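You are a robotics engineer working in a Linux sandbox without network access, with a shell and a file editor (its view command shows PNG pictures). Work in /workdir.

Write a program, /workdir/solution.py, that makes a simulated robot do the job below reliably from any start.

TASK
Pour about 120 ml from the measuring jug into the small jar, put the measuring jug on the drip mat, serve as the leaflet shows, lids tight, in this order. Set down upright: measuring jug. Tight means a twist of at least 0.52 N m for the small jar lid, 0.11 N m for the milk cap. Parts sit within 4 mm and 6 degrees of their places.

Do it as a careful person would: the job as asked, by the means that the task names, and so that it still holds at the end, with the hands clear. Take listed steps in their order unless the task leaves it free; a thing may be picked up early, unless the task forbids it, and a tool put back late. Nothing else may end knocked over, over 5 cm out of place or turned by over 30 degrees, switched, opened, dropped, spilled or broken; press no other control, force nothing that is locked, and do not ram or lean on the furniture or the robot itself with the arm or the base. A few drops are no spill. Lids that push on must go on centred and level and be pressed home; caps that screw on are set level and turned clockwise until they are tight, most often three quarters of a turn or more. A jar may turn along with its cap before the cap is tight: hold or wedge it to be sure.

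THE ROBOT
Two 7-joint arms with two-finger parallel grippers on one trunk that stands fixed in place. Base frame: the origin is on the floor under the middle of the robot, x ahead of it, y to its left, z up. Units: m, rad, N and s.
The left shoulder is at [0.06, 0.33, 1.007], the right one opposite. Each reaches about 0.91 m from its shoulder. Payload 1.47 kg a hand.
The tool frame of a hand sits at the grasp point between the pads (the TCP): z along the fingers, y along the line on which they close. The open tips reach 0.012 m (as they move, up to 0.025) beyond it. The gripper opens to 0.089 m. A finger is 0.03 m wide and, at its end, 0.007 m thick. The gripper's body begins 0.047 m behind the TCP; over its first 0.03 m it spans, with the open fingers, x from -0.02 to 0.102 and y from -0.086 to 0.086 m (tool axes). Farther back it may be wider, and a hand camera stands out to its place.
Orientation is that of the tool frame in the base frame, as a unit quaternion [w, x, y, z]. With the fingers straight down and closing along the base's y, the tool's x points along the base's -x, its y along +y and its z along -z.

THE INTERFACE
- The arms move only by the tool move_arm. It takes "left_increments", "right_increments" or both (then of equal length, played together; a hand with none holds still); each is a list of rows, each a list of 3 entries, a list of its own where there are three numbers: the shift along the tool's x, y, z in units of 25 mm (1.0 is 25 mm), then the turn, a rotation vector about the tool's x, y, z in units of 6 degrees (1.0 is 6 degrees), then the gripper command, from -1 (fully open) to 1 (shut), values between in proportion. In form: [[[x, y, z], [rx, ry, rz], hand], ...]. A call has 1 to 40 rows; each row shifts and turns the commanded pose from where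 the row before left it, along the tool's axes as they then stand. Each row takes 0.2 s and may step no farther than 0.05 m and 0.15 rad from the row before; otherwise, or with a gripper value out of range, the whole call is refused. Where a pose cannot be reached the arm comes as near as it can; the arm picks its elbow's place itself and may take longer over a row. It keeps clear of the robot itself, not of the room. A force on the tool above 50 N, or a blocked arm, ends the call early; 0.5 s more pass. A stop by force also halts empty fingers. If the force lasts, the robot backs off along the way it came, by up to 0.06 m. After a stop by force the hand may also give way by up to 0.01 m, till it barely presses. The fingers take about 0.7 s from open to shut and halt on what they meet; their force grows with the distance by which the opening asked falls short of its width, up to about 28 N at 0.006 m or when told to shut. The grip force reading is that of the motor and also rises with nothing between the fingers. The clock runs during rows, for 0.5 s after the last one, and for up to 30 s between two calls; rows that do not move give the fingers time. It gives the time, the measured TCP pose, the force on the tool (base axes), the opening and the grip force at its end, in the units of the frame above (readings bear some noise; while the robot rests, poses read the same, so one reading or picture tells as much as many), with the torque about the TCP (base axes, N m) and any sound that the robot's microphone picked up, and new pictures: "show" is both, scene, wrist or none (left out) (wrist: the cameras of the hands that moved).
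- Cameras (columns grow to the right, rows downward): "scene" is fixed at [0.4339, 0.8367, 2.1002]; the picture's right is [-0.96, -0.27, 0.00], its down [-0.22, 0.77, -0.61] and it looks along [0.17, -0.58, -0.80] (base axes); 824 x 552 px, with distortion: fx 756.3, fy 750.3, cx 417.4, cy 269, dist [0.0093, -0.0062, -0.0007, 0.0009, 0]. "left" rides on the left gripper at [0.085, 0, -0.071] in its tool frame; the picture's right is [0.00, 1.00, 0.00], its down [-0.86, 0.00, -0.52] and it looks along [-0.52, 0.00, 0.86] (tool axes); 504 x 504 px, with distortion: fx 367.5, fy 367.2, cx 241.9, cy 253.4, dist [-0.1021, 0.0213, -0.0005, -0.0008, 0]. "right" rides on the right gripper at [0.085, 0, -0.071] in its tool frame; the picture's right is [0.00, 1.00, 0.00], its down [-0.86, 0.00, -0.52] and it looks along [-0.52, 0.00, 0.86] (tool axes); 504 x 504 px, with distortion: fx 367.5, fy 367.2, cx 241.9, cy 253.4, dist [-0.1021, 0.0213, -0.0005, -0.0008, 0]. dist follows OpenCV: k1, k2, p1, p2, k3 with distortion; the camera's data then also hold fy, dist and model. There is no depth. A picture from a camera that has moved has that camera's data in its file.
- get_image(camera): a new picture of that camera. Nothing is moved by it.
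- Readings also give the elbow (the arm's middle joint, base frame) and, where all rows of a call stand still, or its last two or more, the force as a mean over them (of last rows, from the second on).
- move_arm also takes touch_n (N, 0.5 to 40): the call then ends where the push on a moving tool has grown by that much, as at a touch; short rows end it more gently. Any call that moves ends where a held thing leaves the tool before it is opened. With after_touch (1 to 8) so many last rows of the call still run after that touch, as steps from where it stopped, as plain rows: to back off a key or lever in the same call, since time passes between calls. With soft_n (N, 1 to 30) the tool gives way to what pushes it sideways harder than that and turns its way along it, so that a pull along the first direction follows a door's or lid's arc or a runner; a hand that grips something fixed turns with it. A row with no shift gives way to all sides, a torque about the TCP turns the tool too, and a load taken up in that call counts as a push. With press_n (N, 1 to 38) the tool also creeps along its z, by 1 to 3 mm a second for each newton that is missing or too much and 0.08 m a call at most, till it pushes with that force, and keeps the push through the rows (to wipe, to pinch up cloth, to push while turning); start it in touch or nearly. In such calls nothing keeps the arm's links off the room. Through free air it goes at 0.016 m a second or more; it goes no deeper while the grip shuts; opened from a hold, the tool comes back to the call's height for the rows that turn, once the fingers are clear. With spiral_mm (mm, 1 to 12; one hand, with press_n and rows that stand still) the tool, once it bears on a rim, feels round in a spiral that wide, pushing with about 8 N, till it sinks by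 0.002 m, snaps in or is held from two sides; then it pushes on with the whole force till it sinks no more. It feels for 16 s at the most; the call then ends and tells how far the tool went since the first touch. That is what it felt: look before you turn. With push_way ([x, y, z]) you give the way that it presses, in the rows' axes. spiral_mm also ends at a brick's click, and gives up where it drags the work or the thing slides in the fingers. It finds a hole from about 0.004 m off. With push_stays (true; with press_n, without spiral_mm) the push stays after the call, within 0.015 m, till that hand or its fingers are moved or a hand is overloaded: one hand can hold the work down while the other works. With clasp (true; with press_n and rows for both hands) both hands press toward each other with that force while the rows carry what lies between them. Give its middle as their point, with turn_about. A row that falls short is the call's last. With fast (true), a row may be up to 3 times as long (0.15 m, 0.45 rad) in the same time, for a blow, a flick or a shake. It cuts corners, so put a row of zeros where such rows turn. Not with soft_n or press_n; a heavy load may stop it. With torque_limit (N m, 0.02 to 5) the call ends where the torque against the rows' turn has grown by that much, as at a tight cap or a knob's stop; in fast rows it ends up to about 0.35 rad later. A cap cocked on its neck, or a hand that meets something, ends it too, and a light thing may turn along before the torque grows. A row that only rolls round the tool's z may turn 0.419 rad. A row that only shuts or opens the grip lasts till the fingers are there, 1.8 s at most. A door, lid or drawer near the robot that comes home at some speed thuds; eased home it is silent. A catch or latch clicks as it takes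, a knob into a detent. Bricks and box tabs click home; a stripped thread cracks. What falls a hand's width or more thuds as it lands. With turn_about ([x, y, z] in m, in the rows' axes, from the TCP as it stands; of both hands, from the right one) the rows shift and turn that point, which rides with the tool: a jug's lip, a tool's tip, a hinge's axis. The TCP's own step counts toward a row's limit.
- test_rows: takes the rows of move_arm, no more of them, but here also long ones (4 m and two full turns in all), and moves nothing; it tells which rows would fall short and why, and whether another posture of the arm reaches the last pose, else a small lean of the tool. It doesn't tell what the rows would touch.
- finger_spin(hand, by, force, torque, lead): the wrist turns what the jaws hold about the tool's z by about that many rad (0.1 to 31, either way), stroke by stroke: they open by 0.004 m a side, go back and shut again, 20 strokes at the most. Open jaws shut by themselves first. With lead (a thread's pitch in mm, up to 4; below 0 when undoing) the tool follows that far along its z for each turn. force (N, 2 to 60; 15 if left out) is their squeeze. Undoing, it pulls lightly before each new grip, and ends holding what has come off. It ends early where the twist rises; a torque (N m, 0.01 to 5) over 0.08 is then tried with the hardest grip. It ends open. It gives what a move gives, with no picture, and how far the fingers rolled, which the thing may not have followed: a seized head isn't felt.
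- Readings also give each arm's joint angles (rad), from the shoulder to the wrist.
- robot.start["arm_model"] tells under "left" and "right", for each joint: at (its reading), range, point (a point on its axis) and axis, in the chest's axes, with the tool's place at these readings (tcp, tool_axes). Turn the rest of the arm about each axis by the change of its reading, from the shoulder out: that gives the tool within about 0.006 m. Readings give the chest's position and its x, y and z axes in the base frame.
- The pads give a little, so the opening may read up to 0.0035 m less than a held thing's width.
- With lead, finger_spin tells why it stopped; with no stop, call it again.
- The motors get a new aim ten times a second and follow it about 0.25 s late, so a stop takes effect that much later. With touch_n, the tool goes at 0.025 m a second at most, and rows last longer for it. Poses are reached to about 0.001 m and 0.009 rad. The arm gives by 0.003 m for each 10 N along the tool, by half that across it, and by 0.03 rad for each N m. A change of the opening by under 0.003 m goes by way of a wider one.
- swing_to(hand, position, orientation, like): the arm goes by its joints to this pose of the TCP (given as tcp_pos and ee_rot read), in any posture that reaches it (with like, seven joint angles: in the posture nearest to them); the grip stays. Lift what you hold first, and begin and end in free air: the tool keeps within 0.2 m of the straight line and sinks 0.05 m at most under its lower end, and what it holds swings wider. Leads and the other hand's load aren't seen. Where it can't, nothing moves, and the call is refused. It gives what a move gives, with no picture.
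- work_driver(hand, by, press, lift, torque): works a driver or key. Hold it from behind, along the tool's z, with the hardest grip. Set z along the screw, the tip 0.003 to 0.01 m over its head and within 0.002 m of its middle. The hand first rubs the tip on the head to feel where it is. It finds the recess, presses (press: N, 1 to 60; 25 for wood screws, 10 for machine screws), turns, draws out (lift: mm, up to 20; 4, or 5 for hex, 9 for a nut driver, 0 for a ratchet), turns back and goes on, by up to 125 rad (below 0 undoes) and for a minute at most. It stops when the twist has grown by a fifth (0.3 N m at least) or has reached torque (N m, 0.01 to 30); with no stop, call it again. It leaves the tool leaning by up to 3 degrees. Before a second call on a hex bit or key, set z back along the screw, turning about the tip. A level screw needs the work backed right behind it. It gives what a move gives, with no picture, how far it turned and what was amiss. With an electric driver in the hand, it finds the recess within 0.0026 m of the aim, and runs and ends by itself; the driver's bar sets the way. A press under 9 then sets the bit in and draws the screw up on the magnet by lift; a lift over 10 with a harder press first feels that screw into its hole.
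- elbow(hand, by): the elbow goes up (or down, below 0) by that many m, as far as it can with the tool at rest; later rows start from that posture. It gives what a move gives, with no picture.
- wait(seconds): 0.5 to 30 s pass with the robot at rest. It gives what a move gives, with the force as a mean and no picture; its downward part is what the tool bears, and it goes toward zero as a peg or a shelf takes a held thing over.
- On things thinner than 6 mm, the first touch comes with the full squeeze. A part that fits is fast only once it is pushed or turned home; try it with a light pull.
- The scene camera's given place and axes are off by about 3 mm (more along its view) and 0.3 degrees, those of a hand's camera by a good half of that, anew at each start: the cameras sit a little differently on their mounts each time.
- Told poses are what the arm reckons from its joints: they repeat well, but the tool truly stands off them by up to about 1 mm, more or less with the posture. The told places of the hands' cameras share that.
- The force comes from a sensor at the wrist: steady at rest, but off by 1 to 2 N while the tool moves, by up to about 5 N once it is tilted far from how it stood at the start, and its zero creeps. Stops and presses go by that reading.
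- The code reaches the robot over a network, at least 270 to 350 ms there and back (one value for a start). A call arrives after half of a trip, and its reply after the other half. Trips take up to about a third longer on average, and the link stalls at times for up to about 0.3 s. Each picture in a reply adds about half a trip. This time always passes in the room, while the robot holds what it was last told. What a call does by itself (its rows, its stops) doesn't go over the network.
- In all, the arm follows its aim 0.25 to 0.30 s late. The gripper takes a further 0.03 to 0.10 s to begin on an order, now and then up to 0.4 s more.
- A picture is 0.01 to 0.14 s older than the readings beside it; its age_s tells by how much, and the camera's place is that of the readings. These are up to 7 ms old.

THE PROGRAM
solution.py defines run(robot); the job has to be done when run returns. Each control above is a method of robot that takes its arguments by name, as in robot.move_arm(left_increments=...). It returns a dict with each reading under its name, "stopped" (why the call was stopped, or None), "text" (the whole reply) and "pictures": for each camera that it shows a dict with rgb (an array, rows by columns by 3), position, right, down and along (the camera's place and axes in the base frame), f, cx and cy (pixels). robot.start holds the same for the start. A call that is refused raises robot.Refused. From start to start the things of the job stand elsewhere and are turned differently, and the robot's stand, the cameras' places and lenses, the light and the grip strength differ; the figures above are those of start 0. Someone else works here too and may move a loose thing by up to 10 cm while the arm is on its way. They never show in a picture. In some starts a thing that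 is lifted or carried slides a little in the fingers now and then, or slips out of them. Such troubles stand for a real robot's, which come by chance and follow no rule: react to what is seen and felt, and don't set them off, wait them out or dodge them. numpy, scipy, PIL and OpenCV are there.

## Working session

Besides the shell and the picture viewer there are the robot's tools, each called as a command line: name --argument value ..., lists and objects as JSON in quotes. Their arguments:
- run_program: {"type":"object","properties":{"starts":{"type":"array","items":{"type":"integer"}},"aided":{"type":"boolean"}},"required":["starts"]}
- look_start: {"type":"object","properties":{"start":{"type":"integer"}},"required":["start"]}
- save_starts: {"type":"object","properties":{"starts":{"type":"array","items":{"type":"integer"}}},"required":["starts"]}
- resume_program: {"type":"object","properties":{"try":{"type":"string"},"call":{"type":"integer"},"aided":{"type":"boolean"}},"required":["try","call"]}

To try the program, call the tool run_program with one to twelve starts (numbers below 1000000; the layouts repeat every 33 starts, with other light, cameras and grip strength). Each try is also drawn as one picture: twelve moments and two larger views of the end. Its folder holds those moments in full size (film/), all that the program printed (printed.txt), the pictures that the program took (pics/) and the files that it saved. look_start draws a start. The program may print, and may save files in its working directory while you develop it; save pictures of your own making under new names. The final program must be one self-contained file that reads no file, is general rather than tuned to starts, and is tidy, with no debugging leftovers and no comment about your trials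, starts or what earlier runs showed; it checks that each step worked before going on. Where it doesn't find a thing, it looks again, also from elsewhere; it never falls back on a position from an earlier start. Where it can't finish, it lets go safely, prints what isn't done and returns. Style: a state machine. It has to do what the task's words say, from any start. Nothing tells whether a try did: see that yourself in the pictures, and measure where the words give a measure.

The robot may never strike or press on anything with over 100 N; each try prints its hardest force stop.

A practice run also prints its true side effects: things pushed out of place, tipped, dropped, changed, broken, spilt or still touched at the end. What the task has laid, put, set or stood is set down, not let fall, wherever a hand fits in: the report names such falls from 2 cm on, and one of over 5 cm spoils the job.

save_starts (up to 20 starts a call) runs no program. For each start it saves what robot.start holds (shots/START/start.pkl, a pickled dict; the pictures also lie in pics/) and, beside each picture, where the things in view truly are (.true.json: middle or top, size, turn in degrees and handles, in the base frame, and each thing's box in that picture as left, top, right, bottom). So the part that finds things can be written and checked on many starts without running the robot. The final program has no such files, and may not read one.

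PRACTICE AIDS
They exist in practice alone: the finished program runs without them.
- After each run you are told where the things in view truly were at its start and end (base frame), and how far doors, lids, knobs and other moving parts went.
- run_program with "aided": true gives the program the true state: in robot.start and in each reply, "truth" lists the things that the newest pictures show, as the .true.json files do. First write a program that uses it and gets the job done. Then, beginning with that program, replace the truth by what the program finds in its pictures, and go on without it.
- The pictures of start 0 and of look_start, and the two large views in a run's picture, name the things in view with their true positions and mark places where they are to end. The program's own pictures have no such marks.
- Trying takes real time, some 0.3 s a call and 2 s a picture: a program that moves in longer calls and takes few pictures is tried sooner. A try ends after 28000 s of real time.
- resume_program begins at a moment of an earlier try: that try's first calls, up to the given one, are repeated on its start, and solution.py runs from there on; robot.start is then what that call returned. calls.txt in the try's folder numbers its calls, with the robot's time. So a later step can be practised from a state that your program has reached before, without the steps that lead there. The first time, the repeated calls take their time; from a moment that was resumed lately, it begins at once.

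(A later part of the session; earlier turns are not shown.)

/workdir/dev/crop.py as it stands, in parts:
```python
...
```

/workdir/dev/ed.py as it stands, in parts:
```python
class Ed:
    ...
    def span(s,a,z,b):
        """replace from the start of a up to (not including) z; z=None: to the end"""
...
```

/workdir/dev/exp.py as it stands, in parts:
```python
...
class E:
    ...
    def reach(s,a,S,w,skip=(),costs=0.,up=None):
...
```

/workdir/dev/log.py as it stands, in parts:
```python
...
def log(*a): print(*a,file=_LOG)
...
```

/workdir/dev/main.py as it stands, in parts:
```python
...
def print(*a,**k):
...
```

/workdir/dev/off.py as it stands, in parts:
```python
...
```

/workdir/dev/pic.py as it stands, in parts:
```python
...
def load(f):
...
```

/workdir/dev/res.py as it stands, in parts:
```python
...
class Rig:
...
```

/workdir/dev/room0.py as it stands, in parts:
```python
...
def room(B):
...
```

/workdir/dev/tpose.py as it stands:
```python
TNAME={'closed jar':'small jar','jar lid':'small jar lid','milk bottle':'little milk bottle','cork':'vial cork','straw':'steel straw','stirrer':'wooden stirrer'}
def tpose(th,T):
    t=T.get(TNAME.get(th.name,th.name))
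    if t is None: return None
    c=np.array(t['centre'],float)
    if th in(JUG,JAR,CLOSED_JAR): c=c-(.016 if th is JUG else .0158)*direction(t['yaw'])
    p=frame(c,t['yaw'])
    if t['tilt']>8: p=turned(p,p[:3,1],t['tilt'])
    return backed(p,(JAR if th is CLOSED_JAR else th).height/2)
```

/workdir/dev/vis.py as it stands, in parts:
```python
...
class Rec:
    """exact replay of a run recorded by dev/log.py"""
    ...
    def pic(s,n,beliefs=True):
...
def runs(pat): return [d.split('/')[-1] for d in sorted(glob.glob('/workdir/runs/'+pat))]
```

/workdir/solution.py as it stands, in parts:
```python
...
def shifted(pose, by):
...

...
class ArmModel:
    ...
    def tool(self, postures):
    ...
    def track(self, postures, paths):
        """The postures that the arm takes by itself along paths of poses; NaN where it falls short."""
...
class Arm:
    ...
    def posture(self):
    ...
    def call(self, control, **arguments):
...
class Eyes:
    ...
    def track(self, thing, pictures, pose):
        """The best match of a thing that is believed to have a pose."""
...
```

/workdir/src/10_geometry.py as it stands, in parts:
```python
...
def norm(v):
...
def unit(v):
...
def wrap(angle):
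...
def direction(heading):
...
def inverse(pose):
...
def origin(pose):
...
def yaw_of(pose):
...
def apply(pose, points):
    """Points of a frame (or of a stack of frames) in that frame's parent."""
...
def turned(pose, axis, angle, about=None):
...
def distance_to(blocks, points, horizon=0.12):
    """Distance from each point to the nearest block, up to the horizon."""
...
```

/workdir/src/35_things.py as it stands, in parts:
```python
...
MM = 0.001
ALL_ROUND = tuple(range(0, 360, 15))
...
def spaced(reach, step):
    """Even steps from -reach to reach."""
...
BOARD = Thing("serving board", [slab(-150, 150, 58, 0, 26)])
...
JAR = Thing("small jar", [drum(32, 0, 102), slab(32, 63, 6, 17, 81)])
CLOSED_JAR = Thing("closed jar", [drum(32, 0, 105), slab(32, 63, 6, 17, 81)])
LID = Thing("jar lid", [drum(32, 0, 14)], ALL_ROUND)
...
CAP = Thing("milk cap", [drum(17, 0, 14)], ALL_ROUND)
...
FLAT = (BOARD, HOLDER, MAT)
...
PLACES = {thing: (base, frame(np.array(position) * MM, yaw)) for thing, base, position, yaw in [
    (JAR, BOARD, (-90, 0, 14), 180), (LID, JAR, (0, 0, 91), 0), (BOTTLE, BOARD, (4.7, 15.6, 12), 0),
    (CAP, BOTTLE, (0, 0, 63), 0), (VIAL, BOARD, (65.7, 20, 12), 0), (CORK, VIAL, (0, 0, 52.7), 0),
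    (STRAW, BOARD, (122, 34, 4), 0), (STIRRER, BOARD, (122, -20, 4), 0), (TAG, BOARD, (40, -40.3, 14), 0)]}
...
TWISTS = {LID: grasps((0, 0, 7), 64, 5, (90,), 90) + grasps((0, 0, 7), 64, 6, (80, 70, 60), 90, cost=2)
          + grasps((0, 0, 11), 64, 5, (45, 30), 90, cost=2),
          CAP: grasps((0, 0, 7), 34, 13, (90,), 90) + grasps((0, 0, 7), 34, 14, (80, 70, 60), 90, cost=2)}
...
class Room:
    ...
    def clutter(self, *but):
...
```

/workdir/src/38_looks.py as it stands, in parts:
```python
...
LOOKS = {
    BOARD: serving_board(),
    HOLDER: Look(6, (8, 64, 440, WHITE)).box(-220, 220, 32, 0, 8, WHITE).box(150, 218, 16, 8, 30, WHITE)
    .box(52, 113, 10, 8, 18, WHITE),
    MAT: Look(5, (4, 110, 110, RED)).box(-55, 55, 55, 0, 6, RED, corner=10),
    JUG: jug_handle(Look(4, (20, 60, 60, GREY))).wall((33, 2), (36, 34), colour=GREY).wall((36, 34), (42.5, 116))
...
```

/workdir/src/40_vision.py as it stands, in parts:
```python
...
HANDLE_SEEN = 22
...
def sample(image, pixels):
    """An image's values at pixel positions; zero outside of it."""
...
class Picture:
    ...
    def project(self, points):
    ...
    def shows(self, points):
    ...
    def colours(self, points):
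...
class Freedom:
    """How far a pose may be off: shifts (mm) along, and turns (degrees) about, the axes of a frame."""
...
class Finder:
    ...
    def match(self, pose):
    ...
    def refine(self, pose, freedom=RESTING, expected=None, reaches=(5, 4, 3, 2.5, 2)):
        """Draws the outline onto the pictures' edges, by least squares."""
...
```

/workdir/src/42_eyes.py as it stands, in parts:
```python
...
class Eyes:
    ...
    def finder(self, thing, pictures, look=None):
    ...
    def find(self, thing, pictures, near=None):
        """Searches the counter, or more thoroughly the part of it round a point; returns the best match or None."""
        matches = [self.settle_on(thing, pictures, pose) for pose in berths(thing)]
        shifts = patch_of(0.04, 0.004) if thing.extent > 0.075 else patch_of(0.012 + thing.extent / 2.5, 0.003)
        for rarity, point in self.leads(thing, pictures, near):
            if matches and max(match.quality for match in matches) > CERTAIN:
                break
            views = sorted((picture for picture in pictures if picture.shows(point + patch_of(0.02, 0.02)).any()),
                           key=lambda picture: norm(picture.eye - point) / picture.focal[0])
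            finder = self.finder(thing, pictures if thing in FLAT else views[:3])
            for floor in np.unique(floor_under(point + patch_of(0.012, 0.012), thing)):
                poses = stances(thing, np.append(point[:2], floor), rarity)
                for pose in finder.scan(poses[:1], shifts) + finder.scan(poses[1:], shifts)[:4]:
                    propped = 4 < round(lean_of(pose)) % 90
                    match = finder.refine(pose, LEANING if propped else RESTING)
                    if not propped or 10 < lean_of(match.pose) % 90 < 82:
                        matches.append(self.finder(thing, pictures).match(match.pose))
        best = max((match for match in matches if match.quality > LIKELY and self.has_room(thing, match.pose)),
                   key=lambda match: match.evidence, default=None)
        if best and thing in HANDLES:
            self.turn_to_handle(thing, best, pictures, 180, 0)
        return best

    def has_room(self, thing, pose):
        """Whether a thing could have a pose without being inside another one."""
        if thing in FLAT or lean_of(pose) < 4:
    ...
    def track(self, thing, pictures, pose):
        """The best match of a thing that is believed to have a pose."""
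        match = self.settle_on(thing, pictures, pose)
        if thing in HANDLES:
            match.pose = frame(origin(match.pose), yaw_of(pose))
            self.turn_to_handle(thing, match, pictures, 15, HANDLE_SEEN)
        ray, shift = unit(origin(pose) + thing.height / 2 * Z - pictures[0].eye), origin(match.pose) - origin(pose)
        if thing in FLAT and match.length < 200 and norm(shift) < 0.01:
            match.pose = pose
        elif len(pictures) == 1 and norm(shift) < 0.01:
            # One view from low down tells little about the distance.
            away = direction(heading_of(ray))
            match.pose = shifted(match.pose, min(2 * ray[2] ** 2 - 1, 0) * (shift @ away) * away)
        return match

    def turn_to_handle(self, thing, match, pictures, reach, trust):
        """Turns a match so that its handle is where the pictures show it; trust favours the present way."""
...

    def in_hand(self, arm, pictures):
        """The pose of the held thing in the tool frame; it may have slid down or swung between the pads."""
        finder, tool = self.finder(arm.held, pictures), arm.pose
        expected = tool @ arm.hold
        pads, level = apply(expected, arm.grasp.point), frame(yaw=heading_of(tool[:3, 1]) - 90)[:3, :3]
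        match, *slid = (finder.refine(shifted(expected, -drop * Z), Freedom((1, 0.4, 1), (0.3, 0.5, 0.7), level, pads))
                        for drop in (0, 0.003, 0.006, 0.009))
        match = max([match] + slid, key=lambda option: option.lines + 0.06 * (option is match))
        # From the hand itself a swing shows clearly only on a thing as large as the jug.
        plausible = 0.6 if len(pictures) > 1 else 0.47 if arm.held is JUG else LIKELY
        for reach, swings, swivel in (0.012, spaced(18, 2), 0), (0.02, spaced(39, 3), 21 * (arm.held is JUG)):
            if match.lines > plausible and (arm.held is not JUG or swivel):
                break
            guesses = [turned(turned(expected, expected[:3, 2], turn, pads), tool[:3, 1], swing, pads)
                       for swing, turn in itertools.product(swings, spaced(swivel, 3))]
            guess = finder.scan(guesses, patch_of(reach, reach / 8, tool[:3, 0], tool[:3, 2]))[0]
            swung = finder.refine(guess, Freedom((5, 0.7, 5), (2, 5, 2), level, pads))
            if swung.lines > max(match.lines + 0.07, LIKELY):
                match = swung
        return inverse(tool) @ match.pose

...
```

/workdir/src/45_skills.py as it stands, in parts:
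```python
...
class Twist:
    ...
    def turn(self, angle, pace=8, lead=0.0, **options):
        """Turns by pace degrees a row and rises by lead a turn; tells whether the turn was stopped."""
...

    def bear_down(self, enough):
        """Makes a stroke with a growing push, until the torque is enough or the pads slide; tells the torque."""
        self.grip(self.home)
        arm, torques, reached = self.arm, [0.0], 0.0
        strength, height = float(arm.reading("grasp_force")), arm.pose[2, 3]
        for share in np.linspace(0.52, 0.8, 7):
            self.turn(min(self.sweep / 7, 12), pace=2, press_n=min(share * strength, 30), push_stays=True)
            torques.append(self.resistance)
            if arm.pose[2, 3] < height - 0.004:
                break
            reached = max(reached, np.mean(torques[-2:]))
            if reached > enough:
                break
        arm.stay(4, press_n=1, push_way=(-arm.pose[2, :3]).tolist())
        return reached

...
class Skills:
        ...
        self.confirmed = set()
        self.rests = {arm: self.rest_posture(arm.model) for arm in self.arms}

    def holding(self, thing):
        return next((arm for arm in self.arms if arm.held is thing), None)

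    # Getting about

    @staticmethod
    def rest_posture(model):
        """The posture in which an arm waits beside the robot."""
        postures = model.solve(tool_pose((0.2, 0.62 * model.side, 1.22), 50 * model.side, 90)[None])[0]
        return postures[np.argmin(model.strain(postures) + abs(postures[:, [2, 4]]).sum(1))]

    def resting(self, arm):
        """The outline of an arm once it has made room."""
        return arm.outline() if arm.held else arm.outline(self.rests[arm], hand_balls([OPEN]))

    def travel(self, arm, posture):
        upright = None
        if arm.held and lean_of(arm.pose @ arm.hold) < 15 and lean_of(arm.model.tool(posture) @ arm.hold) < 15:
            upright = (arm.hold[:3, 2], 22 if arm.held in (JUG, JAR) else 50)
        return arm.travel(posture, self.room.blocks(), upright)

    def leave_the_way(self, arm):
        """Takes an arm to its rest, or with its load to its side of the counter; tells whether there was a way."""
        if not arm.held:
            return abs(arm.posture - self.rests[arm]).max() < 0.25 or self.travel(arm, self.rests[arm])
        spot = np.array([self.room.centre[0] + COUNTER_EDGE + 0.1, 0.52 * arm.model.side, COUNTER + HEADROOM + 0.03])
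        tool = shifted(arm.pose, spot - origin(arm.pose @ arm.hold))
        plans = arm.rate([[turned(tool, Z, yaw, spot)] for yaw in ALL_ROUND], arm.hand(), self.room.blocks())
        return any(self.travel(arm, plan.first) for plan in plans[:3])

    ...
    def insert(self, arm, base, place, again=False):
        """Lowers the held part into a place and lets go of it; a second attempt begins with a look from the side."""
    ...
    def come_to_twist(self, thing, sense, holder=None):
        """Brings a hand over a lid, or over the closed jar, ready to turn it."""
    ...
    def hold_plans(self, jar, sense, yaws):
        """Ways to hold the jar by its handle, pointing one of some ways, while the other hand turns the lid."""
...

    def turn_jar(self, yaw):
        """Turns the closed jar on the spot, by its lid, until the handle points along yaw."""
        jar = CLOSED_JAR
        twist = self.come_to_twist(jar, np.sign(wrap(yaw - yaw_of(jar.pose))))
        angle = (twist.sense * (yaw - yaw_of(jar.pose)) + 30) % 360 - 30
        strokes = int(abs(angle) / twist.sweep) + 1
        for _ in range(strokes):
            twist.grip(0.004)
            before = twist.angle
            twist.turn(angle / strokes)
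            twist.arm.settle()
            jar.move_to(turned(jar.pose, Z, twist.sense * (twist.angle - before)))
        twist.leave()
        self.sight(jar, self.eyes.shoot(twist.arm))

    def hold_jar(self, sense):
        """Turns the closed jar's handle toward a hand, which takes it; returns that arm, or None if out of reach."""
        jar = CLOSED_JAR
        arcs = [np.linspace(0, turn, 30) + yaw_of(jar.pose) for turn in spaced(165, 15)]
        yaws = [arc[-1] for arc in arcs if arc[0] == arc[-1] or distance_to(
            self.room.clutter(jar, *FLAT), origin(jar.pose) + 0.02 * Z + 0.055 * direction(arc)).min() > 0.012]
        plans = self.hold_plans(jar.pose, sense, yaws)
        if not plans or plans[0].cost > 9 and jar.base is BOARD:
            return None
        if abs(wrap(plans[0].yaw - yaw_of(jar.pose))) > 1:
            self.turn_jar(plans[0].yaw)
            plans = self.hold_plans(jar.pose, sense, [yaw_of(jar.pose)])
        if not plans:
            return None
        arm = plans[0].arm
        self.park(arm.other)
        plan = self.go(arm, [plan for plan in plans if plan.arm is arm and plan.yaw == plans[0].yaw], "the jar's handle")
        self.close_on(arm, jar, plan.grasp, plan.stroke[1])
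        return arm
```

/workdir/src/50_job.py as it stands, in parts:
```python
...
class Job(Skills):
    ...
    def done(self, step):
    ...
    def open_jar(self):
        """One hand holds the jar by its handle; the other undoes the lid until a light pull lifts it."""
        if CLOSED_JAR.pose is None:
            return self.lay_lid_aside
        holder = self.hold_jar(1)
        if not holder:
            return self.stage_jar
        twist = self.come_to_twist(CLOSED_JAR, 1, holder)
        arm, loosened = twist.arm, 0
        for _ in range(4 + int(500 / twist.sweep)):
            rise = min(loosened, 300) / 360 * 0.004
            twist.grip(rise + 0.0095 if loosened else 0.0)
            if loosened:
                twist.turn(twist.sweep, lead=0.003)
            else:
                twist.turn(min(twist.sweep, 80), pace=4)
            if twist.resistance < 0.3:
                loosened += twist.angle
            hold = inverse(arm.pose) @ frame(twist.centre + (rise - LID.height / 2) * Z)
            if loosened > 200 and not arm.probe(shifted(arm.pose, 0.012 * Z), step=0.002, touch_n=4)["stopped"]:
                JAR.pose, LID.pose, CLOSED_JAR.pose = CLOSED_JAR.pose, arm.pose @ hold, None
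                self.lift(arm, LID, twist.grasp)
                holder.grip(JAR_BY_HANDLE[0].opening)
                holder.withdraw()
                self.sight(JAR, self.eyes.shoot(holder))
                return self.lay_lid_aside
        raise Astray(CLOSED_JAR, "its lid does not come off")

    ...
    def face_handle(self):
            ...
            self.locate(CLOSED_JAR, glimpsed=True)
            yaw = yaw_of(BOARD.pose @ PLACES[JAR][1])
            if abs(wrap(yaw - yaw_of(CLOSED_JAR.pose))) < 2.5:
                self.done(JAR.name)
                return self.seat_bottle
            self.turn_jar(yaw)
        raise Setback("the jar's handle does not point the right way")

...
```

View /workdir/tmp/m.png

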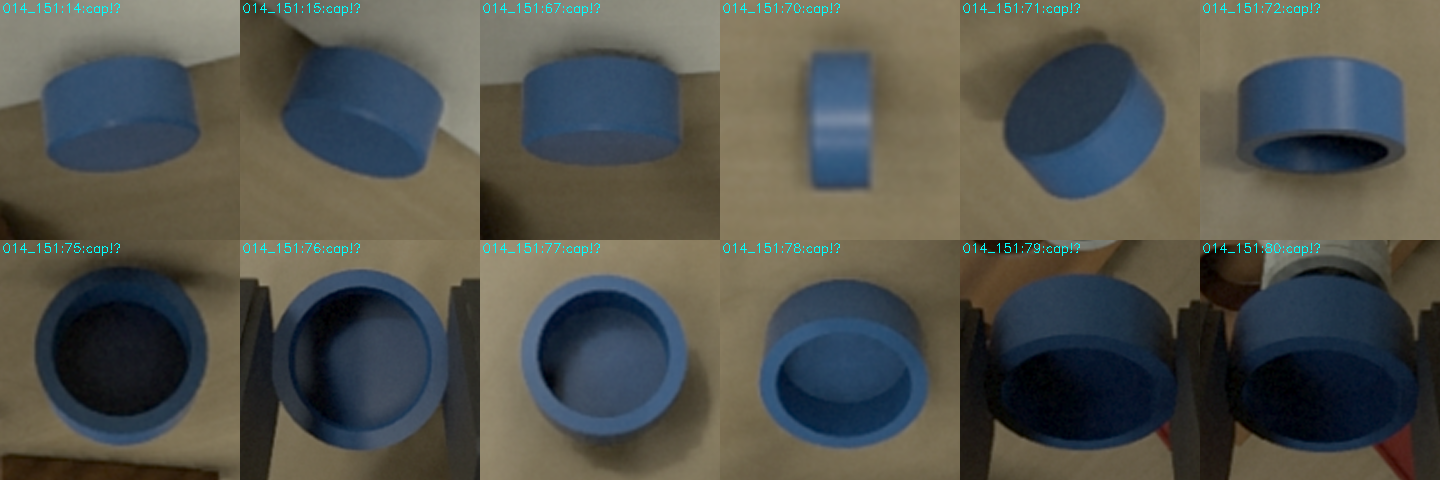

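```bash
cd /workdir; cat > tmp/flip.py <<'EOF'
exec(open('/workdir/dev/vis.py').read())
import sys
rows=[]
for run in runs(sys.argv[1]):
    R=Rec(run)
    for n,r in enumerate(R.recs,1):
        todo=[t for t in (CAP,LID) if TNAME.get(t.name,t.name) in r['truth'] and r['cam']!='scene']
        if n>10 and (not todo or n%2 and '151' not in run): continue
        p=R.pic(n)
        for t in todo:
            T=r['truth'][TNAME.get(t.name,t.name)]
            pose=tpose(t,r['truth'])
            if 8<T['tilt']<172:
                pose=t.pose
                if pose is None: continue
                if '151' in run and n>13: pose=turned(pose,pose[:3,0],180,apply(pose,.007*Z))
            d=norm(origin(pose)-p.eye)
            if d>0.42: continue
            m=R.eyes.finder(t,[p]).refine(pose,Freedom((3,3,3),(1,1,1)))
            if m.lines<.4: continue
            pose=m.pose; facing=unit(p.eye-origin(pose))@pose[:3,2]
            rad=LOOKS[t].profile[0,0]
            pts=[apply(pose,(rad-k*MM)*direction(np.arange(0,360,10))+(facing>0)*t.height*Z) for k in (1.7,4.8,8)]
            sh=p.shows(pts[0])&p.shows(pts[1])
            if sh.sum()<18: continue
            b=[p.colours(q[sh])[:,2] for q in pts]
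            rows.append((t.name,facing,d,np.median(abs(b[0]-b[1])),np.percentile(b[0]-b[1],75),np.mean(b[0]-b[1]),run[-3:],n))
pickle.dump(rows,open('/workdir/tmp/flip.pkl','wb'))
for name in ('milk cap','jar lid'):
  for lo,hi in ((0,.27),(.27,.42)):
    for sg in (1,-1):
        A=np.array([r[3:6] for r in rows if r[0]==name and r[1]*sg>.3 and lo<r[2]<=hi])
        if len(A): print(name,hi,'closed' if sg>0 else 'open',len(A),*[np.percentile(A[:,k],(0,5,50,95,100)).round(2) for k in range(3)])
EOF
time python tmp/flip.py '014*'
```

```text
milk cap 0.27 closed 86 [0.01 0.02 0.03 0.07 0.12] [-0.04 -0.01  0.02  0.1   0.16] [-0.15 -0.06 -0.01  0.09  0.1 ]
milk cap 0.27 open 18 [0.06 0.45 0.67 1.07 1.13] [0.12 0.73 0.95 1.19 1.58] [0.06 0.53 0.69 0.8  0.97]
milk cap 0.42 closed 99 [0.02 0.03 0.07 0.13 0.16] [-0.03 -0.    0.09  0.17  0.21] [-0.07 -0.05  0.04  0.09  0.12]
jar lid 0.27 closed 219 [0.05 0.07 0.17 0.55 0.75] [-0.13  0.12  0.22  0.7   0.92] [-0.22 -0.09  0.12  0.41  0.65]
jar lid 0.27 open 1 [0.35 0.35 0.35 0.35 0.35] [0.53 0.53 0.53 0.53 0.53] [0.38 0.38 0.38 0.38 0.38]
jar lid 0.42 closed 45 [0.04 0.06 0.14 0.2  0.27] [0.09 0.09 0.18 0.26 0.28] [-0.07 -0.05  0.08  0.16  0.19]
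real	0m40.258s
user	0m39.140s
sys	0m0.945s
```

```bash
cd /workdir; python - <<'EOF'
import pickle,subprocess
rows=pickle.load(open('/workdir/tmp/flip.pkl','rb'))
a=sorted([r for r in rows if r[0]=='jar lid' and r[1]>.3],key=lambda r:-r[3])
b=[r for r in rows if r[0]=='jar lid' and r[1]<-.3]
c=sorted([r for r in rows if r[0]=='milk cap' and r[1]<-.3],key=lambda r:r[3])
sel=[(r,'lid') for r in a[:40:10]+b[:1]]+[(c[0],'cap')]
print([(r[6],r[7],round(r[1],2),round(r[3],2)) for r,_ in sel])
subprocess.run(['python','dev/crop.py','6','240']+[f'014_{r[6]}:{r[7]}:{n}!?' for r,n in sel],stdout=subprocess.DEVNULL)
EOF
```

```text
[('162', 18, np.float64(0.83), np.float64(0.75)), ('159', 14, np.float64(0.87), np.float64(0.56)), ('138', 18, np.float64(0.85), np.float64(0.46)), ('138', 72, np.float64(0.81), np.float64(0.42)), ('151', 21, np.float64(-0.42), np.float64(0.35)), ('151', 14, np.float64(-0.34), np.float64(0.06))]
```

View /workdir/tmp/m.png

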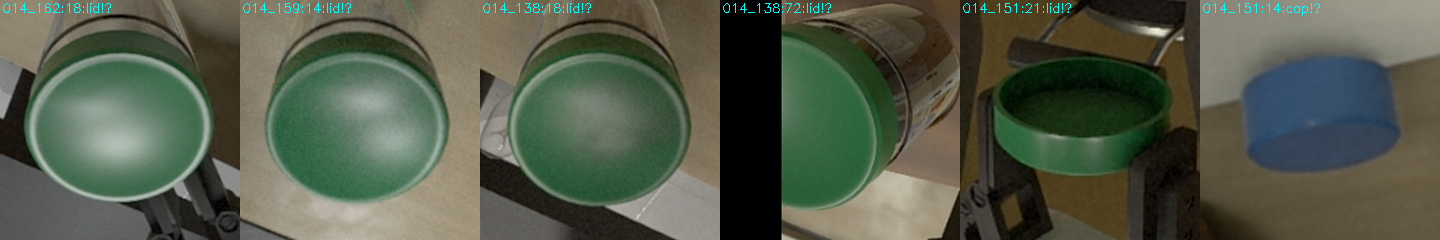

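```bash
cd /workdir; sed -i 's|b=\[p.colours(q\[sh\])\[:,2\] for q in pts\]|b=[np.log(np.ptp(sample(p.rgb,p.project(q[sh]))**2,axis=1)+100)/2 for q in pts]|; s/and n>13: pose/and n>14: pose/' tmp/flip.py; python tmp/flip.py '014*'
```

```text
milk cap 0.27 closed 87 [0.01 0.01 0.03 0.16 0.28] [-0.01 -0.01  0.01  0.16  0.22] [-0.1  -0.08 -0.01  0.04  0.08]
milk cap 0.27 open 17 [0.32 0.32 0.39 0.93 1.05] [0.38 0.42 0.47 1.28 1.33] [0.24 0.26 0.28 0.75 0.92]
milk cap 0.42 closed 99 [0.02 0.03 0.09 0.16 0.21] [-0.17 -0.11 -0.03  0.03  0.04] [-0.21 -0.13 -0.06 -0.03  0.02]
jar lid 0.27 closed 219 [0.03 0.04 0.1  0.16 0.25] [-0.02  0.05  0.12  0.24  0.33] [-0.16 -0.08  0.02  0.1   0.18]
jar lid 0.27 open 1 [0.2 0.2 0.2 0.2 0.2] [0.37 0.37 0.37 0.37 0.37] [0.25 0.25 0.25 0.25 0.25]
jar lid 0.42 closed 45 [0.04 0.06 0.1  0.15 0.16] [-0.02 -0.01  0.06  0.18  0.2 ] [-0.13 -0.09 -0.03  0.01  0.07]
```

```bash
cd /workdir; cat > tmp/e1.py <<'EOF'
import sys; sys.path.insert(0,'/workdir/dev'); from ed import Ed
e=Ed(42)
e('''            self.turn_to_handle(thing, best, pictures, 180, 0)
        return best
''','''            self.turn_to_handle(thing, best, pictures, 180, 0)
        if best and thing in TWISTS:
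            self.turn_to_mouth(thing, best, pictures)
        return best
''')
e('''            self.turn_to_handle(thing, match, pictures, 15, HANDLE_SEEN)
''','''            self.turn_to_handle(thing, match, pictures, 15, HANDLE_SEEN)
        if thing in TWISTS and not thing.base:
            self.turn_to_mouth(thing, match, pictures)
''')
e('''    def in_hand(self, arm, pictures):''','''    @staticmethod
    def turn_to_mouth(lid, match, pictures):
        """Turns a match of a lid or cap over if the wrong side is hollow; that side is darker within its rim."""
        radius, vote = LOOKS[lid].profile[0, 0], 0.0
        for picture in pictures:
            sight = picture.eye - origin(match.pose)
            facing = unit(sight) @ match.pose[:3, 2]
            rings = apply(match.pose, np.multiply.outer((radius - 0.0017, radius - 0.0048), direction(ALL_ROUND))
                          + (facing > 0) * lid.height * Z)
            rings = rings[:, picture.shows(rings).all(0)]
            if abs(facing) > 0.3 and norm(sight) < 0.3 and rings.shape[1] > 12:
                rim, within = np.log(np.ptp(sample(picture.rgb, picture.project(rings)) ** 2, axis=2) + 100).mean(1) / 2
                vote += facing * (rim - within - 0.17) - 0.03 * abs(facing)
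        if vote > 0:
            match.pose = turned(match.pose, match.pose[:3, 0], 180, apply(match.pose, lid.height / 2 * Z))

    def in_hand(self, arm, pictures):''')
e=Ed(45)
e('''    def bear_down(self, enough):''','''    def break_loose(self):
        """Turns by short steps, as pads at rest hold better than sliding ones, until the torque has come and gone."""
        peak = 0.0
        while self.angle < min(self.sweep, 80) - 5 and (peak < 0.5 or self.resistance > 0.3):
            if self.turn(7, pace=2.5):
                break
            peak = max(peak, self.resistance)

    def bear_down(self, enough):''')
e('''    def turn_jar(self, yaw):
        """Turns the closed jar on the spot, by its lid, until the handle points along yaw."""
        jar = CLOSED_JAR
        twist = self.come_to_twist(jar, np.sign(wrap(yaw - yaw_of(jar.pose))))
        angle = (twist.sense * (yaw - yaw_of(jar.pose)) + 30) % 360 - 30
''','''    def turn_jar(self, turn):
        """Turns the closed jar on the spot, by its lid."""
        jar, yaw = CLOSED_JAR, yaw_of(CLOSED_JAR.pose)
        twist = self.come_to_twist(jar, np.sign(turn))
        angle = twist.sense * (turn + wrap(yaw - yaw_of(jar.pose)))
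''')
e.span('''        """Turns the closed jar's handle toward a hand, which takes it;''','''            plans = self.hold_plans(jar.pose, sense, [yaw_of(jar.pose)])
''','''        """Turns the closed jar's handle toward a hand, which takes it; returns that arm, or None if out of reach.

        A lid that is yet to be tightened takes the jar along only clockwise.
        """
        jar, yaw = CLOSED_JAR, yaw_of(CLOSED_JAR.pose)
        arcs = [np.linspace(0, turn, 40) + yaw for turn in (spaced(165, 15) if sense > 0 else range(0, -360, -15))]
        yaws = [arc[-1] for arc in arcs if arc[0] == arc[-1] or distance_to(
            self.room.clutter(jar, *FLAT), origin(jar.pose) + 0.02 * Z + 0.055 * direction(arc)).min() > 0.012]
        plans = self.hold_plans(jar.pose, sense, yaws)
        if not plans or plans[0].cost > 9 and jar.base is BOARD:
            return None
        if plans[0].yaw != yaw:
            self.turn_jar(plans[0].yaw - yaw)
@@@''')
e=Ed(50)
e('''                twist.turn(min(twist.sweep, 80), pace=4)
''','''                twist.break_loose()
''')
e('''            yaw = yaw_of(BOARD.pose @ PLACES[JAR][1])
            if abs(wrap(yaw - yaw_of(CLOSED_JAR.pose))) < 2.5:
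                self.done(JAR.name)
                return self.seat_bottle
            self.turn_jar(yaw)
''','''            turn = yaw_of(inverse(CLOSED_JAR.pose) @ BOARD.pose @ PLACES[JAR][1])
            if abs(turn) < 2.5:
                self.done(JAR.name)
                return self.seat_bottle
            self.turn_jar(turn)
''')
EOF
cat dev/ed.py; python tmp/e1.py; grep -n -A4 "@@@" src/45_skills.py; grep -n -A6 "^def direction" src/10_geometry.py
```

```text
class Ed:
    def __init__(s,p):
        import glob; s.p=glob.glob(f'/workdir/src/{p}*')[0] if isinstance(p,int) or p[0].isdigit() else '/workdir/'+p; s.s=open(s.p).read()
    def __call__(s,a,b):
        assert s.s.count(a)==1,(s.s.count(a),a); s.s=s.s.replace(a,b); open(s.p,'w').write(s.s); return s
    def span(s,a,z,b):
        """replace from the start of a up to (not including) z; z=None: to the end"""
        assert s.s.count(a)==1,(s.s.count(a),a); i=s.s.index(a); j=len(s.s) if z is None else s.s.index(z,i+1); s.s=s.s[:i]+b+s.s[j:]; open(s.p,'w').write(s.s); return s
564:@@@            plans = self.hold_plans(jar.pose, sense, [yaw_of(jar.pose)])
565-        if not plans:
566-            return None
567-        arm = plans[0].arm
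568-        self.park(arm.other)
20:def direction(heading):
21-    a = np.radians(heading)
22-    return np.stack([np.cos(a), np.sin(a), np.zeros_like(a)], -1)
23-
24-
25-def heading_of(v):
26-    return np.degrees(np.arctan2(v[..., 1], v[..., 0]))
```

```bash
cd /workdir; grep -n "^!!" runs/014_start160/log.txt | cut -c1-120; N=$(grep -n "^!!" runs/014_start160/log.txt | head -1 | cut -d: -f1); sed -n "$((N-16)),\$p" runs/014_start160/log.txt | cut -c1-170 | head -50
```

```text
430:!! seat_bottle: the left arm found no way to put the milk bottle down
431:!! seat_bottle: the left arm found no way to put the milk bottle down
432:!! seat_bottle: the left arm found no way to put the milk bottle down
456:!! seat_bottle: the left arm found no way back
457:!! seat_bottle: the left arm found no way to put the milk bottle down
458:!! seat_bottle: the left arm found no way to put the milk bottle down
480:!! seat_bottle: the left arm found no way back
489:!! standing down: the left arm found no way to put the milk bottle down
490:!! Not done: milk bottle, milk cap, syrup vial, cork, straw, stirrer, order tag
#339 674.6 l pick/travel/travel n0 [0.4153,0.3851,0.9995] [-0.1,0.5,0.1] [-0.04,0.02,-0.04] 0.0887 0.1 y-2.7  
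#340 676.0 l travel/glide/move n3 [0.4153,0.3844,0.9547] [-0.2,0.3,0.5] [-0.03,0.06,-0.02] 0.0887 0.0 y-2.7  
#341 677.5 l pick/close_on/grip n1 [0.4153,0.3845,0.9545] [-0.2,0.3,0.2] [-0.04,0.02,-0.01] 0.054 0.1 y-2.7  
PIC 62 left rearrange/pick/close_on 
   TRACK milk bottle l0.78 c0.81 n628 moved[-0.3  0.3 -0.2] err(-0.1,0.7,0.4) lean90.0/90
#343 679.3 l pick/close_on/move n1 [0.4283,0.385,0.946] [-0.2,0.2,-0.1] [-0.03,-0.02,0.01] 0.054 0.0 y-2.6  
#344 681.9 l pick/close_on/reach_in n9 touch_n=7 [0.467,0.3834,0.9254] [-0.2,0.6,0.1] [-0.05,0.01,-0.05] 0.054 0.1 y-3.4  
#345 683.7 l close_on/squeeze/grip n1 [0.4667,0.3832,0.9252] [-0.1,0.6,0.4] [-0.05,0.05,-0.04] 0.0391 27.5 y-3.4  
#346 685.6 l lift/withdraw/move n5 [0.4671,0.3837,0.9702] [-0.1,0.7,-1.5] [-0.05,-0.02,-0.05] 0.0391 27.6 y-3.4  
#347 687.4 l travel/glide/move n3 [0.4674,0.3837,1.016] [-0.6,0.3,-1.4] [-0.04,-0.04,-0.02] 0.0391 28.1 y-3.3  
REFUSED swing_to it found no way there; nothing moved
REFUSED swing_to it found no way there; nothing moved
REFUSED swing_to it found no way there; nothing moved
REFUSED swing_to it found no way there; nothing moved
REFUSED swing_to it found no way there; nothing moved
REFUSED swing_to it found no way there; nothing moved
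!! seat_bottle: the left arm found no way to put the milk bottle down
!! seat_bottle: the left arm found no way to put the milk bottle down
!! seat_bottle: the left arm found no way to put the milk bottle down
#354 692.5 l travel/glide/move n9 [0.4682,0.5501,1.0818] [0.0,0.4,-1.1] [-0.05,0.02,-0.03] 0.0391 27.5 y-3.7  
REFUSED swing_to it found no way there; nothing moved
#356 694.4 l travel/glide/move n3 [0.438,0.5324,1.1111] [-0.5,0.3,-1.0] [-0.03,0.01,-0.01] 0.0391 27.4 y-3.7  
REFUSED swing_to it found no way there; nothing moved
REFUSED swing_to it found no way there; nothing moved
REFUSED swing_to it found no way there; nothing moved
REFUSED swing_to it found no way there; nothing moved
REFUSED swing_to it found no way there; nothing moved
#362 698.2 l overview/look_at/park n5 touch_n=5 [0.4381,0.5329,1.1359] [-0.4,0.7,-1.1] [-0.06,0.0,-0.06] 0.0391 27.7 y-3.7  
REFUSED swing_to it found no way there; nothing moved
REFUSED swing_to it found no way there; nothing moved
REFUSED swing_to it found no way there; nothing moved
REFUSED swing_to it found no way there; nothing moved
REFUSED swing_to it found no way there; nothing moved
REFUSED swing_to it found no way there; nothing moved
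#369 702.6 l overview/look_at/park n5 touch_n=5 [0.4377,0.5324,1.1608] [-0.1,0.4,-1.0] [-0.04,0.04,-0.02] 0.0391 27.6 y-3.7  
REFUSED swing_to it found no way there; nothing moved
REFUSED swing_to it found no way there; nothing moved
REFUSED swing_to it found no way there; nothing moved
REFUSED swing_to it found no way there; nothing moved
REFUSED swing_to it found no way there; nothing moved
REFUSED swing_to it found no way there; nothing moved
#376 707.0 l overview/look_at/park n5 touch_n=5 [0.4378,0.5326,1.1855] [-0.4,0.4,-1.0] [-0.04,0.02,-0.03] 0.0391 27.2 y-3.7  
!! seat_bottle: the left arm found no way back
!! seat_bottle: the left arm found no way to put the milk bottle down
!! seat_bottle: the left arm found no way to put the milk bottle down
REFUSED swing_to it found no way there; nothing moved
REFUSED swing_to it found no way there; nothing moved
REFUSED swing_to it found no way there; nothing moved
REFUSED swing_to it found no way there; nothing moved
REFUSED swing_to it found no way there; nothing moved
```

```bash
cd /workdir; sed -i 's/^@@@//' src/45_skills.py; grep -c REFUSED runs/01[1-4]*/log.txt | grep -v ":0"; grep -h REFUSED runs/0*/log.txt | sort | uniq -c; python - <<'EOF'
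import pickle,glob
for n in range(62,70):
    try: r=pickle.load(open(f'/workdir/runs/014_start160/rec/{n:03d}.pkl','rb'))
    except: break
    print(n,r['cam'],r['readings']['left_joint angles'],r['readings']['left_elbow'],r['readings']['left_tcp_pos'])
EOF
sed -n 60,150p src/20_model.py; for s in 133 135 151; do grep -B3 -A3 REFUSED runs/014_start$s/log.txt | uniq -c | cut -c1-110 | head -24; echo; done
```

```text
runs/012_start22/log.txt:1
runs/013_start71/log.txt:3
runs/013_start72/log.txt:12
runs/014_start135/log.txt:1
runs/014_start151/log.txt:1
runs/014_start160/log.txt:48
     66 REFUSED swing_to it found no way there; nothing moved
62 left [0.405, -0.918, -1.073, 2.89, -2.417, 0.087, 1.536] [-0.1219, 0.4579, 1.205] [0.4153, 0.3845, 0.9545]
        links, balls = [], []
        for link, a, b, radius in ARM_CAPSULES:
            for x, y, z in np.linspace(a, b, 1 + int(np.ceil(norm(np.subtract(a, b)) / radius))):
                links.append(link)
                balls.append((x, y * self.side, z, radius + ARM_MARGIN, 0.015))
        self.links, self.balls = np.array(links), np.array(balls)

    def frames(self, postures):
        """Poses of the seven links and of the tool."""
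        postures = np.asarray(postures)
        frames = np.zeros(postures.shape[:-1] + (8, 4, 4))
        axes, position = np.eye(3), self.shoulder
        for i, offset in enumerate(LINK_OFFSETS):
            position = position + axes @ offset
            axes = axes * [-1, -1, 1] if i == TOOL else axes @ joint_turns(postures[..., i] * self.sense[i], i % 2)
            frames[..., i, :3, :3], frames[..., i, :3, 3] = axes, position
        frames[..., 3, 3] = 1
        return frames

    def tool(self, postures):
        return self.frames(postures)[..., TOOL, :, :]

    def centres(self, postures, hand):
        """Centres of the arm's balls, followed by those of the hand's."""
        frames = self.frames(postures)
        parts = [apply(frames[..., link, :, :], self.balls[self.links == link, :3]) for link in np.unique(self.links)]
        return np.concatenate(parts + [apply(frames[..., TOOL, :, :], hand[:, :3])], -2)

    def solve(self, poses):
        """The postures that reach each pose, sampled by their last joint, and the number of the pose of each."""
        last = np.arange(-2.94, 2.95, 0.06)
        owner, last = np.repeat(np.arange(len(poses)), len(last)), np.tile(last, len(poses))
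        sixth = (poses[owner, :3, :3] * [-1, -1, 1]) @ joint_turns(-last, False)
        reach = origin(poses)[owner] - sixth @ (LINK_OFFSETS[6] + LINK_OFFSETS[7]) - self.shoulder
        upper, fore = LINK_OFFSETS[2] + LINK_OFFSETS[3], LINK_OFFSETS[4]
        cosine = (norm(reach) ** 2 - upper @ upper - fore @ fore) / (2 * norm(upper) * norm(fore))
        elbow = ELBOW_STRAIGHT + np.arccos(np.clip(cosine, -1, 1))
        bent, line, hinge = unit(upper + joint_turns(elbow, True) @ fore), unit(reach), sixth[:, :, 1]
        along = np.sum(hinge * line, 1)
        across = hinge - along[:, None] * line
        swivel = -along / np.tan(elbow - np.arctan2(bent[:, 0], bent[:, 2])) / np.maximum(norm(across), 1e-9)
        keep = (abs(cosine) < 1) & (abs(swivel) < 1)
        owner, last, sixth, elbow, bent, line, across, swivel = (
            v[keep] for v in (owner, last, sixth, elbow, bent, line, unit(across), swivel[:, None]))
        postures = []
        for elbow_side, shoulder_side in itertools.product((1, -1), repeat=2):
            out = swivel * across + elbow_side * np.sqrt(1 - swivel ** 2) * np.cross(line, across)
            third = np.stack([out, np.cross(line, out), line], 2) @ np.stack([np.cross(Y, bent), Y + 0 * bent, bent], 1)
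            wrist = np.swapaxes(third @ joint_turns(elbow, True), 1, 2) @ sixth
            signed = shoulder_side * third
            postures.append(self.sense * np.stack([
                np.arctan2(signed[:, 1, 2], signed[:, 0, 2]), shoulder_side * np.arccos(np.clip(third[:, 2, 2], -1, 1)),
                np.arctan2(signed[:, 2, 1], -signed[:, 2, 0]), elbow, np.arctan2(-wrist[:, 0, 1], wrist[:, 1, 1]),
                np.arctan2(-wrist[:, 2, 0], wrist[:, 2, 2]), last], 1))
        postures, owner = np.concatenate(postures), np.tile(owner, 4)
        keep = np.isfinite(self.strain(postures))
        return postures[keep], owner[keep]

    def track(self, postures, paths):
        """The postures that the arm takes by itself along paths of poses; NaN where it falls short."""
        trail = []
        for k in range(paths.shape[1]):
            before = postures
            for _ in range(3):
                frames = self.frames(postures)
                tool = frames[:, TOOL]
                axes = np.where((np.arange(7) % 2)[:, None], frames[:, :7, :3, 1], -self.side * frames[:, :7, :3, 2])
                rates = np.concatenate([np.cross(axes, origin(tool)[:, None] - origin(frames[:, :7])), axes], 2)
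                twist = (tool[:, :3, :3] @ turn_between(tool, paths[:, k])[..., None])[..., 0]
                miss = np.concatenate([origin(paths[:, k]) - origin(tool), twist], 1)
                gram = np.swapaxes(rates, 1, 2) @ rates + 1e-6 * np.eye(6)
                postures = postures + np.clip((rates @ np.linalg.solve(gram, miss[..., None]))[..., 0], -0.5, 0.5)
            lost = (norm(miss) > 0.002) | (abs(postures - before).max(1) > 0.45)
            trail.append(np.where(lost[:, None], np.nan, postures))
        return np.stack(trail, 1)

    def strain(self, postures):
        """How awkward postures are; infinite at a joint's end or with the elbow straight."""
        room = np.minimum(postures - self.low, self.high - postures)
        bend = postures[..., 3] - ELBOW_STRAIGHT
        cost = (np.exp(-room / 0.15).sum(-1) + 3 * np.exp(-bend / 0.2) + 3 * np.maximum(bend - 2.2, 0)
                + np.maximum(abs(postures[..., 0] - 0.3) - 1.2, 0) + np.maximum(abs(postures[..., 2]) - 1.3, 0)
                + 0.3 * np.maximum(abs(postures[..., 4]) - 1.6, 0) + 0.5 * np.maximum(0.3 - postures[..., 5], 0))
        return np.where((room.min(-1) > 0.08) & (bend > 0.17), cost, np.inf)


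      1 #155 337.5 l close_on/squeeze/grip n1 [0.6811,0.6057,0.9853] [-0.2,0.0,-0.5] [-0.14,-0.04,0.11] 0.01 2
      1 #156 339.4 l lift/withdraw/move n5 [0.6809,0.6047,1.0305] [0.0,-0.1,-2.4] [-0.04,0.07,0.07] 0.01 28.1 
      1 #157 341.4 l travel/glide/move n3 [0.6521,0.5924,1.0604] [-0.4,-0.3,-2.5] [-0.03,0.04,0.1] 0.01 27.5 y
      1 REFUSED swing_to it found no way there; nothing moved
      1 !! pour: the left arm found no way to the jar
      1 #159 345.9 l go/travel/travel n0 [0.4815,0.241,1.2303] [0.0,-0.5,-2.1] [0.01,0.08,0.08] 0.01 27.9 y3.5
      1 #160 348.3 l go/travel/travel n0 [0.3326,0.0921,1.1594] [0.0,-0.7,-1.9] [0.0,0.07,0.06] 0.01 28.0 y30.

      1 #120 239.9 l pick/close_on/reach_in n10 touch_n=7 [0.7875,0.3979,0.9797] [0.0,0.4,0.2] [-0.01,0.03,-0.
      1 #121 241.2 l close_on/squeeze/grip n1 [0.7877,0.3982,0.9811] [0.4,0.0,2.9] [-0.36,0.01,-0.06] 0.0116 2
      1 #122 243.4 l lift/withdraw/move n5 [0.7877,0.398,1.025] [0.5,0.5,-1.7] [0.09,0.07,-0.1] 0.0116 27.7 y-
      1 REFUSED swing_to it found no way there; nothing moved
      1 !! pour: the left arm found no way to the jar
      1 #124 248.1 l go/travel/travel n0 [0.4639,0.1454,1.3025] [0.4,0.6,-1.7] [0.09,0.08,-0.11] 0.0116 27.9 y
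      1 #125 250.4 l go/travel/travel n0 [0.3448,0.0738,1.0942] [0.3,0.7,-1.5] [0.06,0.1,-0.1] 0.0116 27.9 y1.
```

```bash
cd /workdir; for s in 012_start22 013_start71 013_start72; do grep -B2 -A2 REFUSED runs/$s/log.txt | uniq -c | cut -c1-130 | head -14; echo; done; cat > dev/exp11.py <<'EOF'

def run(robot):
    g=Rig(robot); L,R=g.L,g.R; L.opening=0
    def sw(q,name,like=True):
        pose=L.model.tool(q); quat=np.roll(Rotation.from_matrix(pose[:3,:3]).as_quat(),1)
        log(name,'from',L.posture,'to',np.round(q,2),origin(pose))
        try: L.call('swing_to',hand='left',position=origin(pose).tolist(),orientation=quat.tolist(),**(dict(like=list(map(float,q))) if like else {})); log('   now',L.posture); return True
        except robot.Refused: return False
    q0=L.posture.copy(); P=L.pose
    def along(v): return L.model.track(L.posture[None],np.array([[shifted(L.pose,np.array(v)*s) for s in np.linspace(.1,1,10)]]))[0,-1]
    sw(along((0,0,.04)),'up4')
    sw(along((.06,0,.06)),'fwd')
    for j,d in((6,.4),(6,-1.5),(4,.5),(5,.4),(0,.2),(3,-.4)):
        b=L.posture.copy(); q=b.copy(); q[j]+=d
        if origin(L.model.tool(q))[2]>1.05:
            if sw(q,f'joint{j}'): sw(b,'back')
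EOF
cat src/[0-9]*.py dev/log.py dev/tpose.py dev/res.py dev/exp11.py > solution.py
```

```text
      1 #199 441.7 r park/travel/travel n0 [0.1998,-0.6205,1.2204] [-0.1,0.0,-0.4] [0.01,-0.02,-0.01] 0.0888 0.0 y-50.1  
      1 #200 445.2 l go/travel/travel n0 [0.2858,-0.1484,1.1098] [0.2,0.3,-1.2] [-0.03,-0.02,0.02] 0.01 27.9 y-42.7  
      1 REFUSED swing_to it found no way there; nothing moved
      1 !! put_jug_on_mat: the left arm found no way to put the measuring jug down
      1 #202 449.9 l go/travel/travel n0 [0.5602,-0.048,1.1922] [0.5,-0.2,-0.6] [0.06,0.0,-0.04] 0.01 28.2 y-114.3  

      1 #119 242.8 l lift/withdraw/move n5 [0.7577,0.2565,1.0271] [0.1,-0.2,-0.9] [0.15,0.2,-0.01] 0.0102 27.5 y-28.8  
      1 #120 245.9 l travel/glide/move n9 [0.7563,0.2568,1.2064] [0.0,-0.3,-0.9] [0.16,0.18,0.0] 0.0102 27.9 y-29.7  
      1 REFUSED swing_to it found no way there; nothing moved
      1 !! pour: the left arm found no way to the jar
      1 REFUSED swing_to it found no way there; nothing moved
      1 !! pour: the left arm found no way to the jar
      1 REFUSED swing_to it found no way there; nothing moved
      1 !! pour: the left arm found no way to the jar
      1 #124 249.2 l travel/glide/move n3 [0.7566,0.2571,1.252] [-0.1,-0.2,-0.7] [0.15,0.2,0.01] 0.0102 28.4 y-29.7  

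      1 !! fit_cork: the cork has swung in the fingers
      1 #662 1231.1 l travel/glide/move n3 [0.6804,0.1071,1.0883] [0.3,-0.4,0.7] [0.04,0.08,0.03] 0.0241 28.5 y-164.6  
      5 REFUSED swing_to it found no way there; nothing moved
      1 #668 1234.8 l travel/glide/move n3 [0.6697,0.1056,1.1339] [-0.2,-0.6,0.4] [0.06,0.0,0.02] 0.0241 28.2 y-164.7  
      1 REFUSED swing_to it found no way there; nothing moved
      1 !! fit_cork: the left arm found no way to put the cork down
      6 REFUSED swing_to it found no way there; nothing moved
      1 !! fit_cork: the left arm found no way to put the cork down
      1 #676 1240.5 l <genexpr>/travel/travel n0 [0.471,0.4883,1.1349] [-0.1,-0.4,0.2] [0.03,-0.01,0.0] 0.0241 28.0 y-89.8  
```

resume_program --try "014_start160" --call 347

```text
start 160: the program ran to its end; ended at 704 s after 15 calls; force stops 0; side effects: cb milk is still touched; picture: runs/016_start160/film.png
truly, at the start (base frame, m): measuring jug middle [0.866, -0.005, 0.961], turned 30.0 degrees; small jar middle [0.483, -0.196, 0.951], turned -159.0 degrees; drip mat middle [0.68, -0.094, 0.903], turned -89.0 degrees; little milk bottle middle [0.467, 0.382, 0.92], turned -93.0 degrees; syrup vial middle [0.631, 0.135, 0.931], turned 90.0 degrees; steel straw middle [0.568, 0.003, 0.988], turned -89.0 degrees; wooden stirrer middle [0.568, -0.037, 0.983], turned -89.0 degrees; order tag middle [0.567, 0.085, 0.931], turned -89.0 degrees; small jar lid middle [0.497, -0.191, 0.998], turned -159.0 degrees; milk cap middle [0.623, 0.439, 0.907], turned -69.0 degrees; vial cork middle [0.582, 0.26, 0.918], turned -76.0 degrees; pump collar middle [0.51, -0.1, 0.909], turned -84.0 degrees
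truly, at the end (base frame, m): measuring jug middle [0.664, -0.098, 0.965], turned -164.0 degrees; small jar middle [0.716, 0.237, 0.965], turned 88.0 degrees; drip mat middle [0.68, -0.094, 0.903], turned -89.0 degrees; little milk bottle middle [0.53, 0.382, 1.106], turned -93.0 degrees; syrup vial middle [0.631, 0.135, 0.931], turned 90.0 degrees; steel straw middle [0.568, 0.003, 0.988], turned -89.0 degrees; wooden stirrer middle [0.568, -0.037, 0.983], turned -89.0 degrees; order tag middle [0.567, 0.085, 0.931], turned -89.0 degrees; small jar lid middle [0.716, 0.221, 1.012], turned 31.0 degrees; milk cap middle [0.623, 0.439, 0.907], turned -69.0 degrees; vial cork middle [0.582, 0.26, 0.918], turned -76.0 degrees; garnish holder middle [0.566, 0.167, 0.915], turned -89.0 degrees; blender speed dial middle [0.85, 0.471, 1.066], turned to 0.0 degrees (shut 0.0, open 120.0); pulse key middle [0.855, 0.541, 1.059], slid to -0.0 (shut 0.0, open 0.002); serving board middle [0.715, 0.13, 0.913], turned -90.0 degrees; jar lid middle [0.691, 0.708, 1.026], turned 135.0 degrees
truly, parts that move: blender speed dial turns from 0 (shut) to 120 (open) degrees: 0 at the start, 0 to 0 on the way, 0 at the end; pulse key slides from 0 (shut) to 2 (open) mm: -0 at the start, -0 to -0 on the way, -0 at the end; frothing disc turns from 0 (shut) to 360 (open) degrees: 0 at the start, 0 to 0 on the way, 0 at the end; drive coupling turns from 0 (shut) to 360 (open) degrees: 0 at the start, 0 to 0 on the way, 0 at the end; waffle heat dial turns from 0 (shut) to 210 (open) degrees: 0 at the start, 0 to 0 on the way, 0 at the end; waffle iron lid turns from 0 (shut) to 86 (open) degrees: -0 at the start, -0 to -0 on the way, -0 at the end; top counter unit drawer slides from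 0 (shut) to 475 (open) mm: 0 at the start, 0 to 0 on the way, 0 at the end; right counter cupboard door turns from 0 (shut) to 108 (open) degrees: 0 at the start, 0 to 0 on the way, 0 at the end
```

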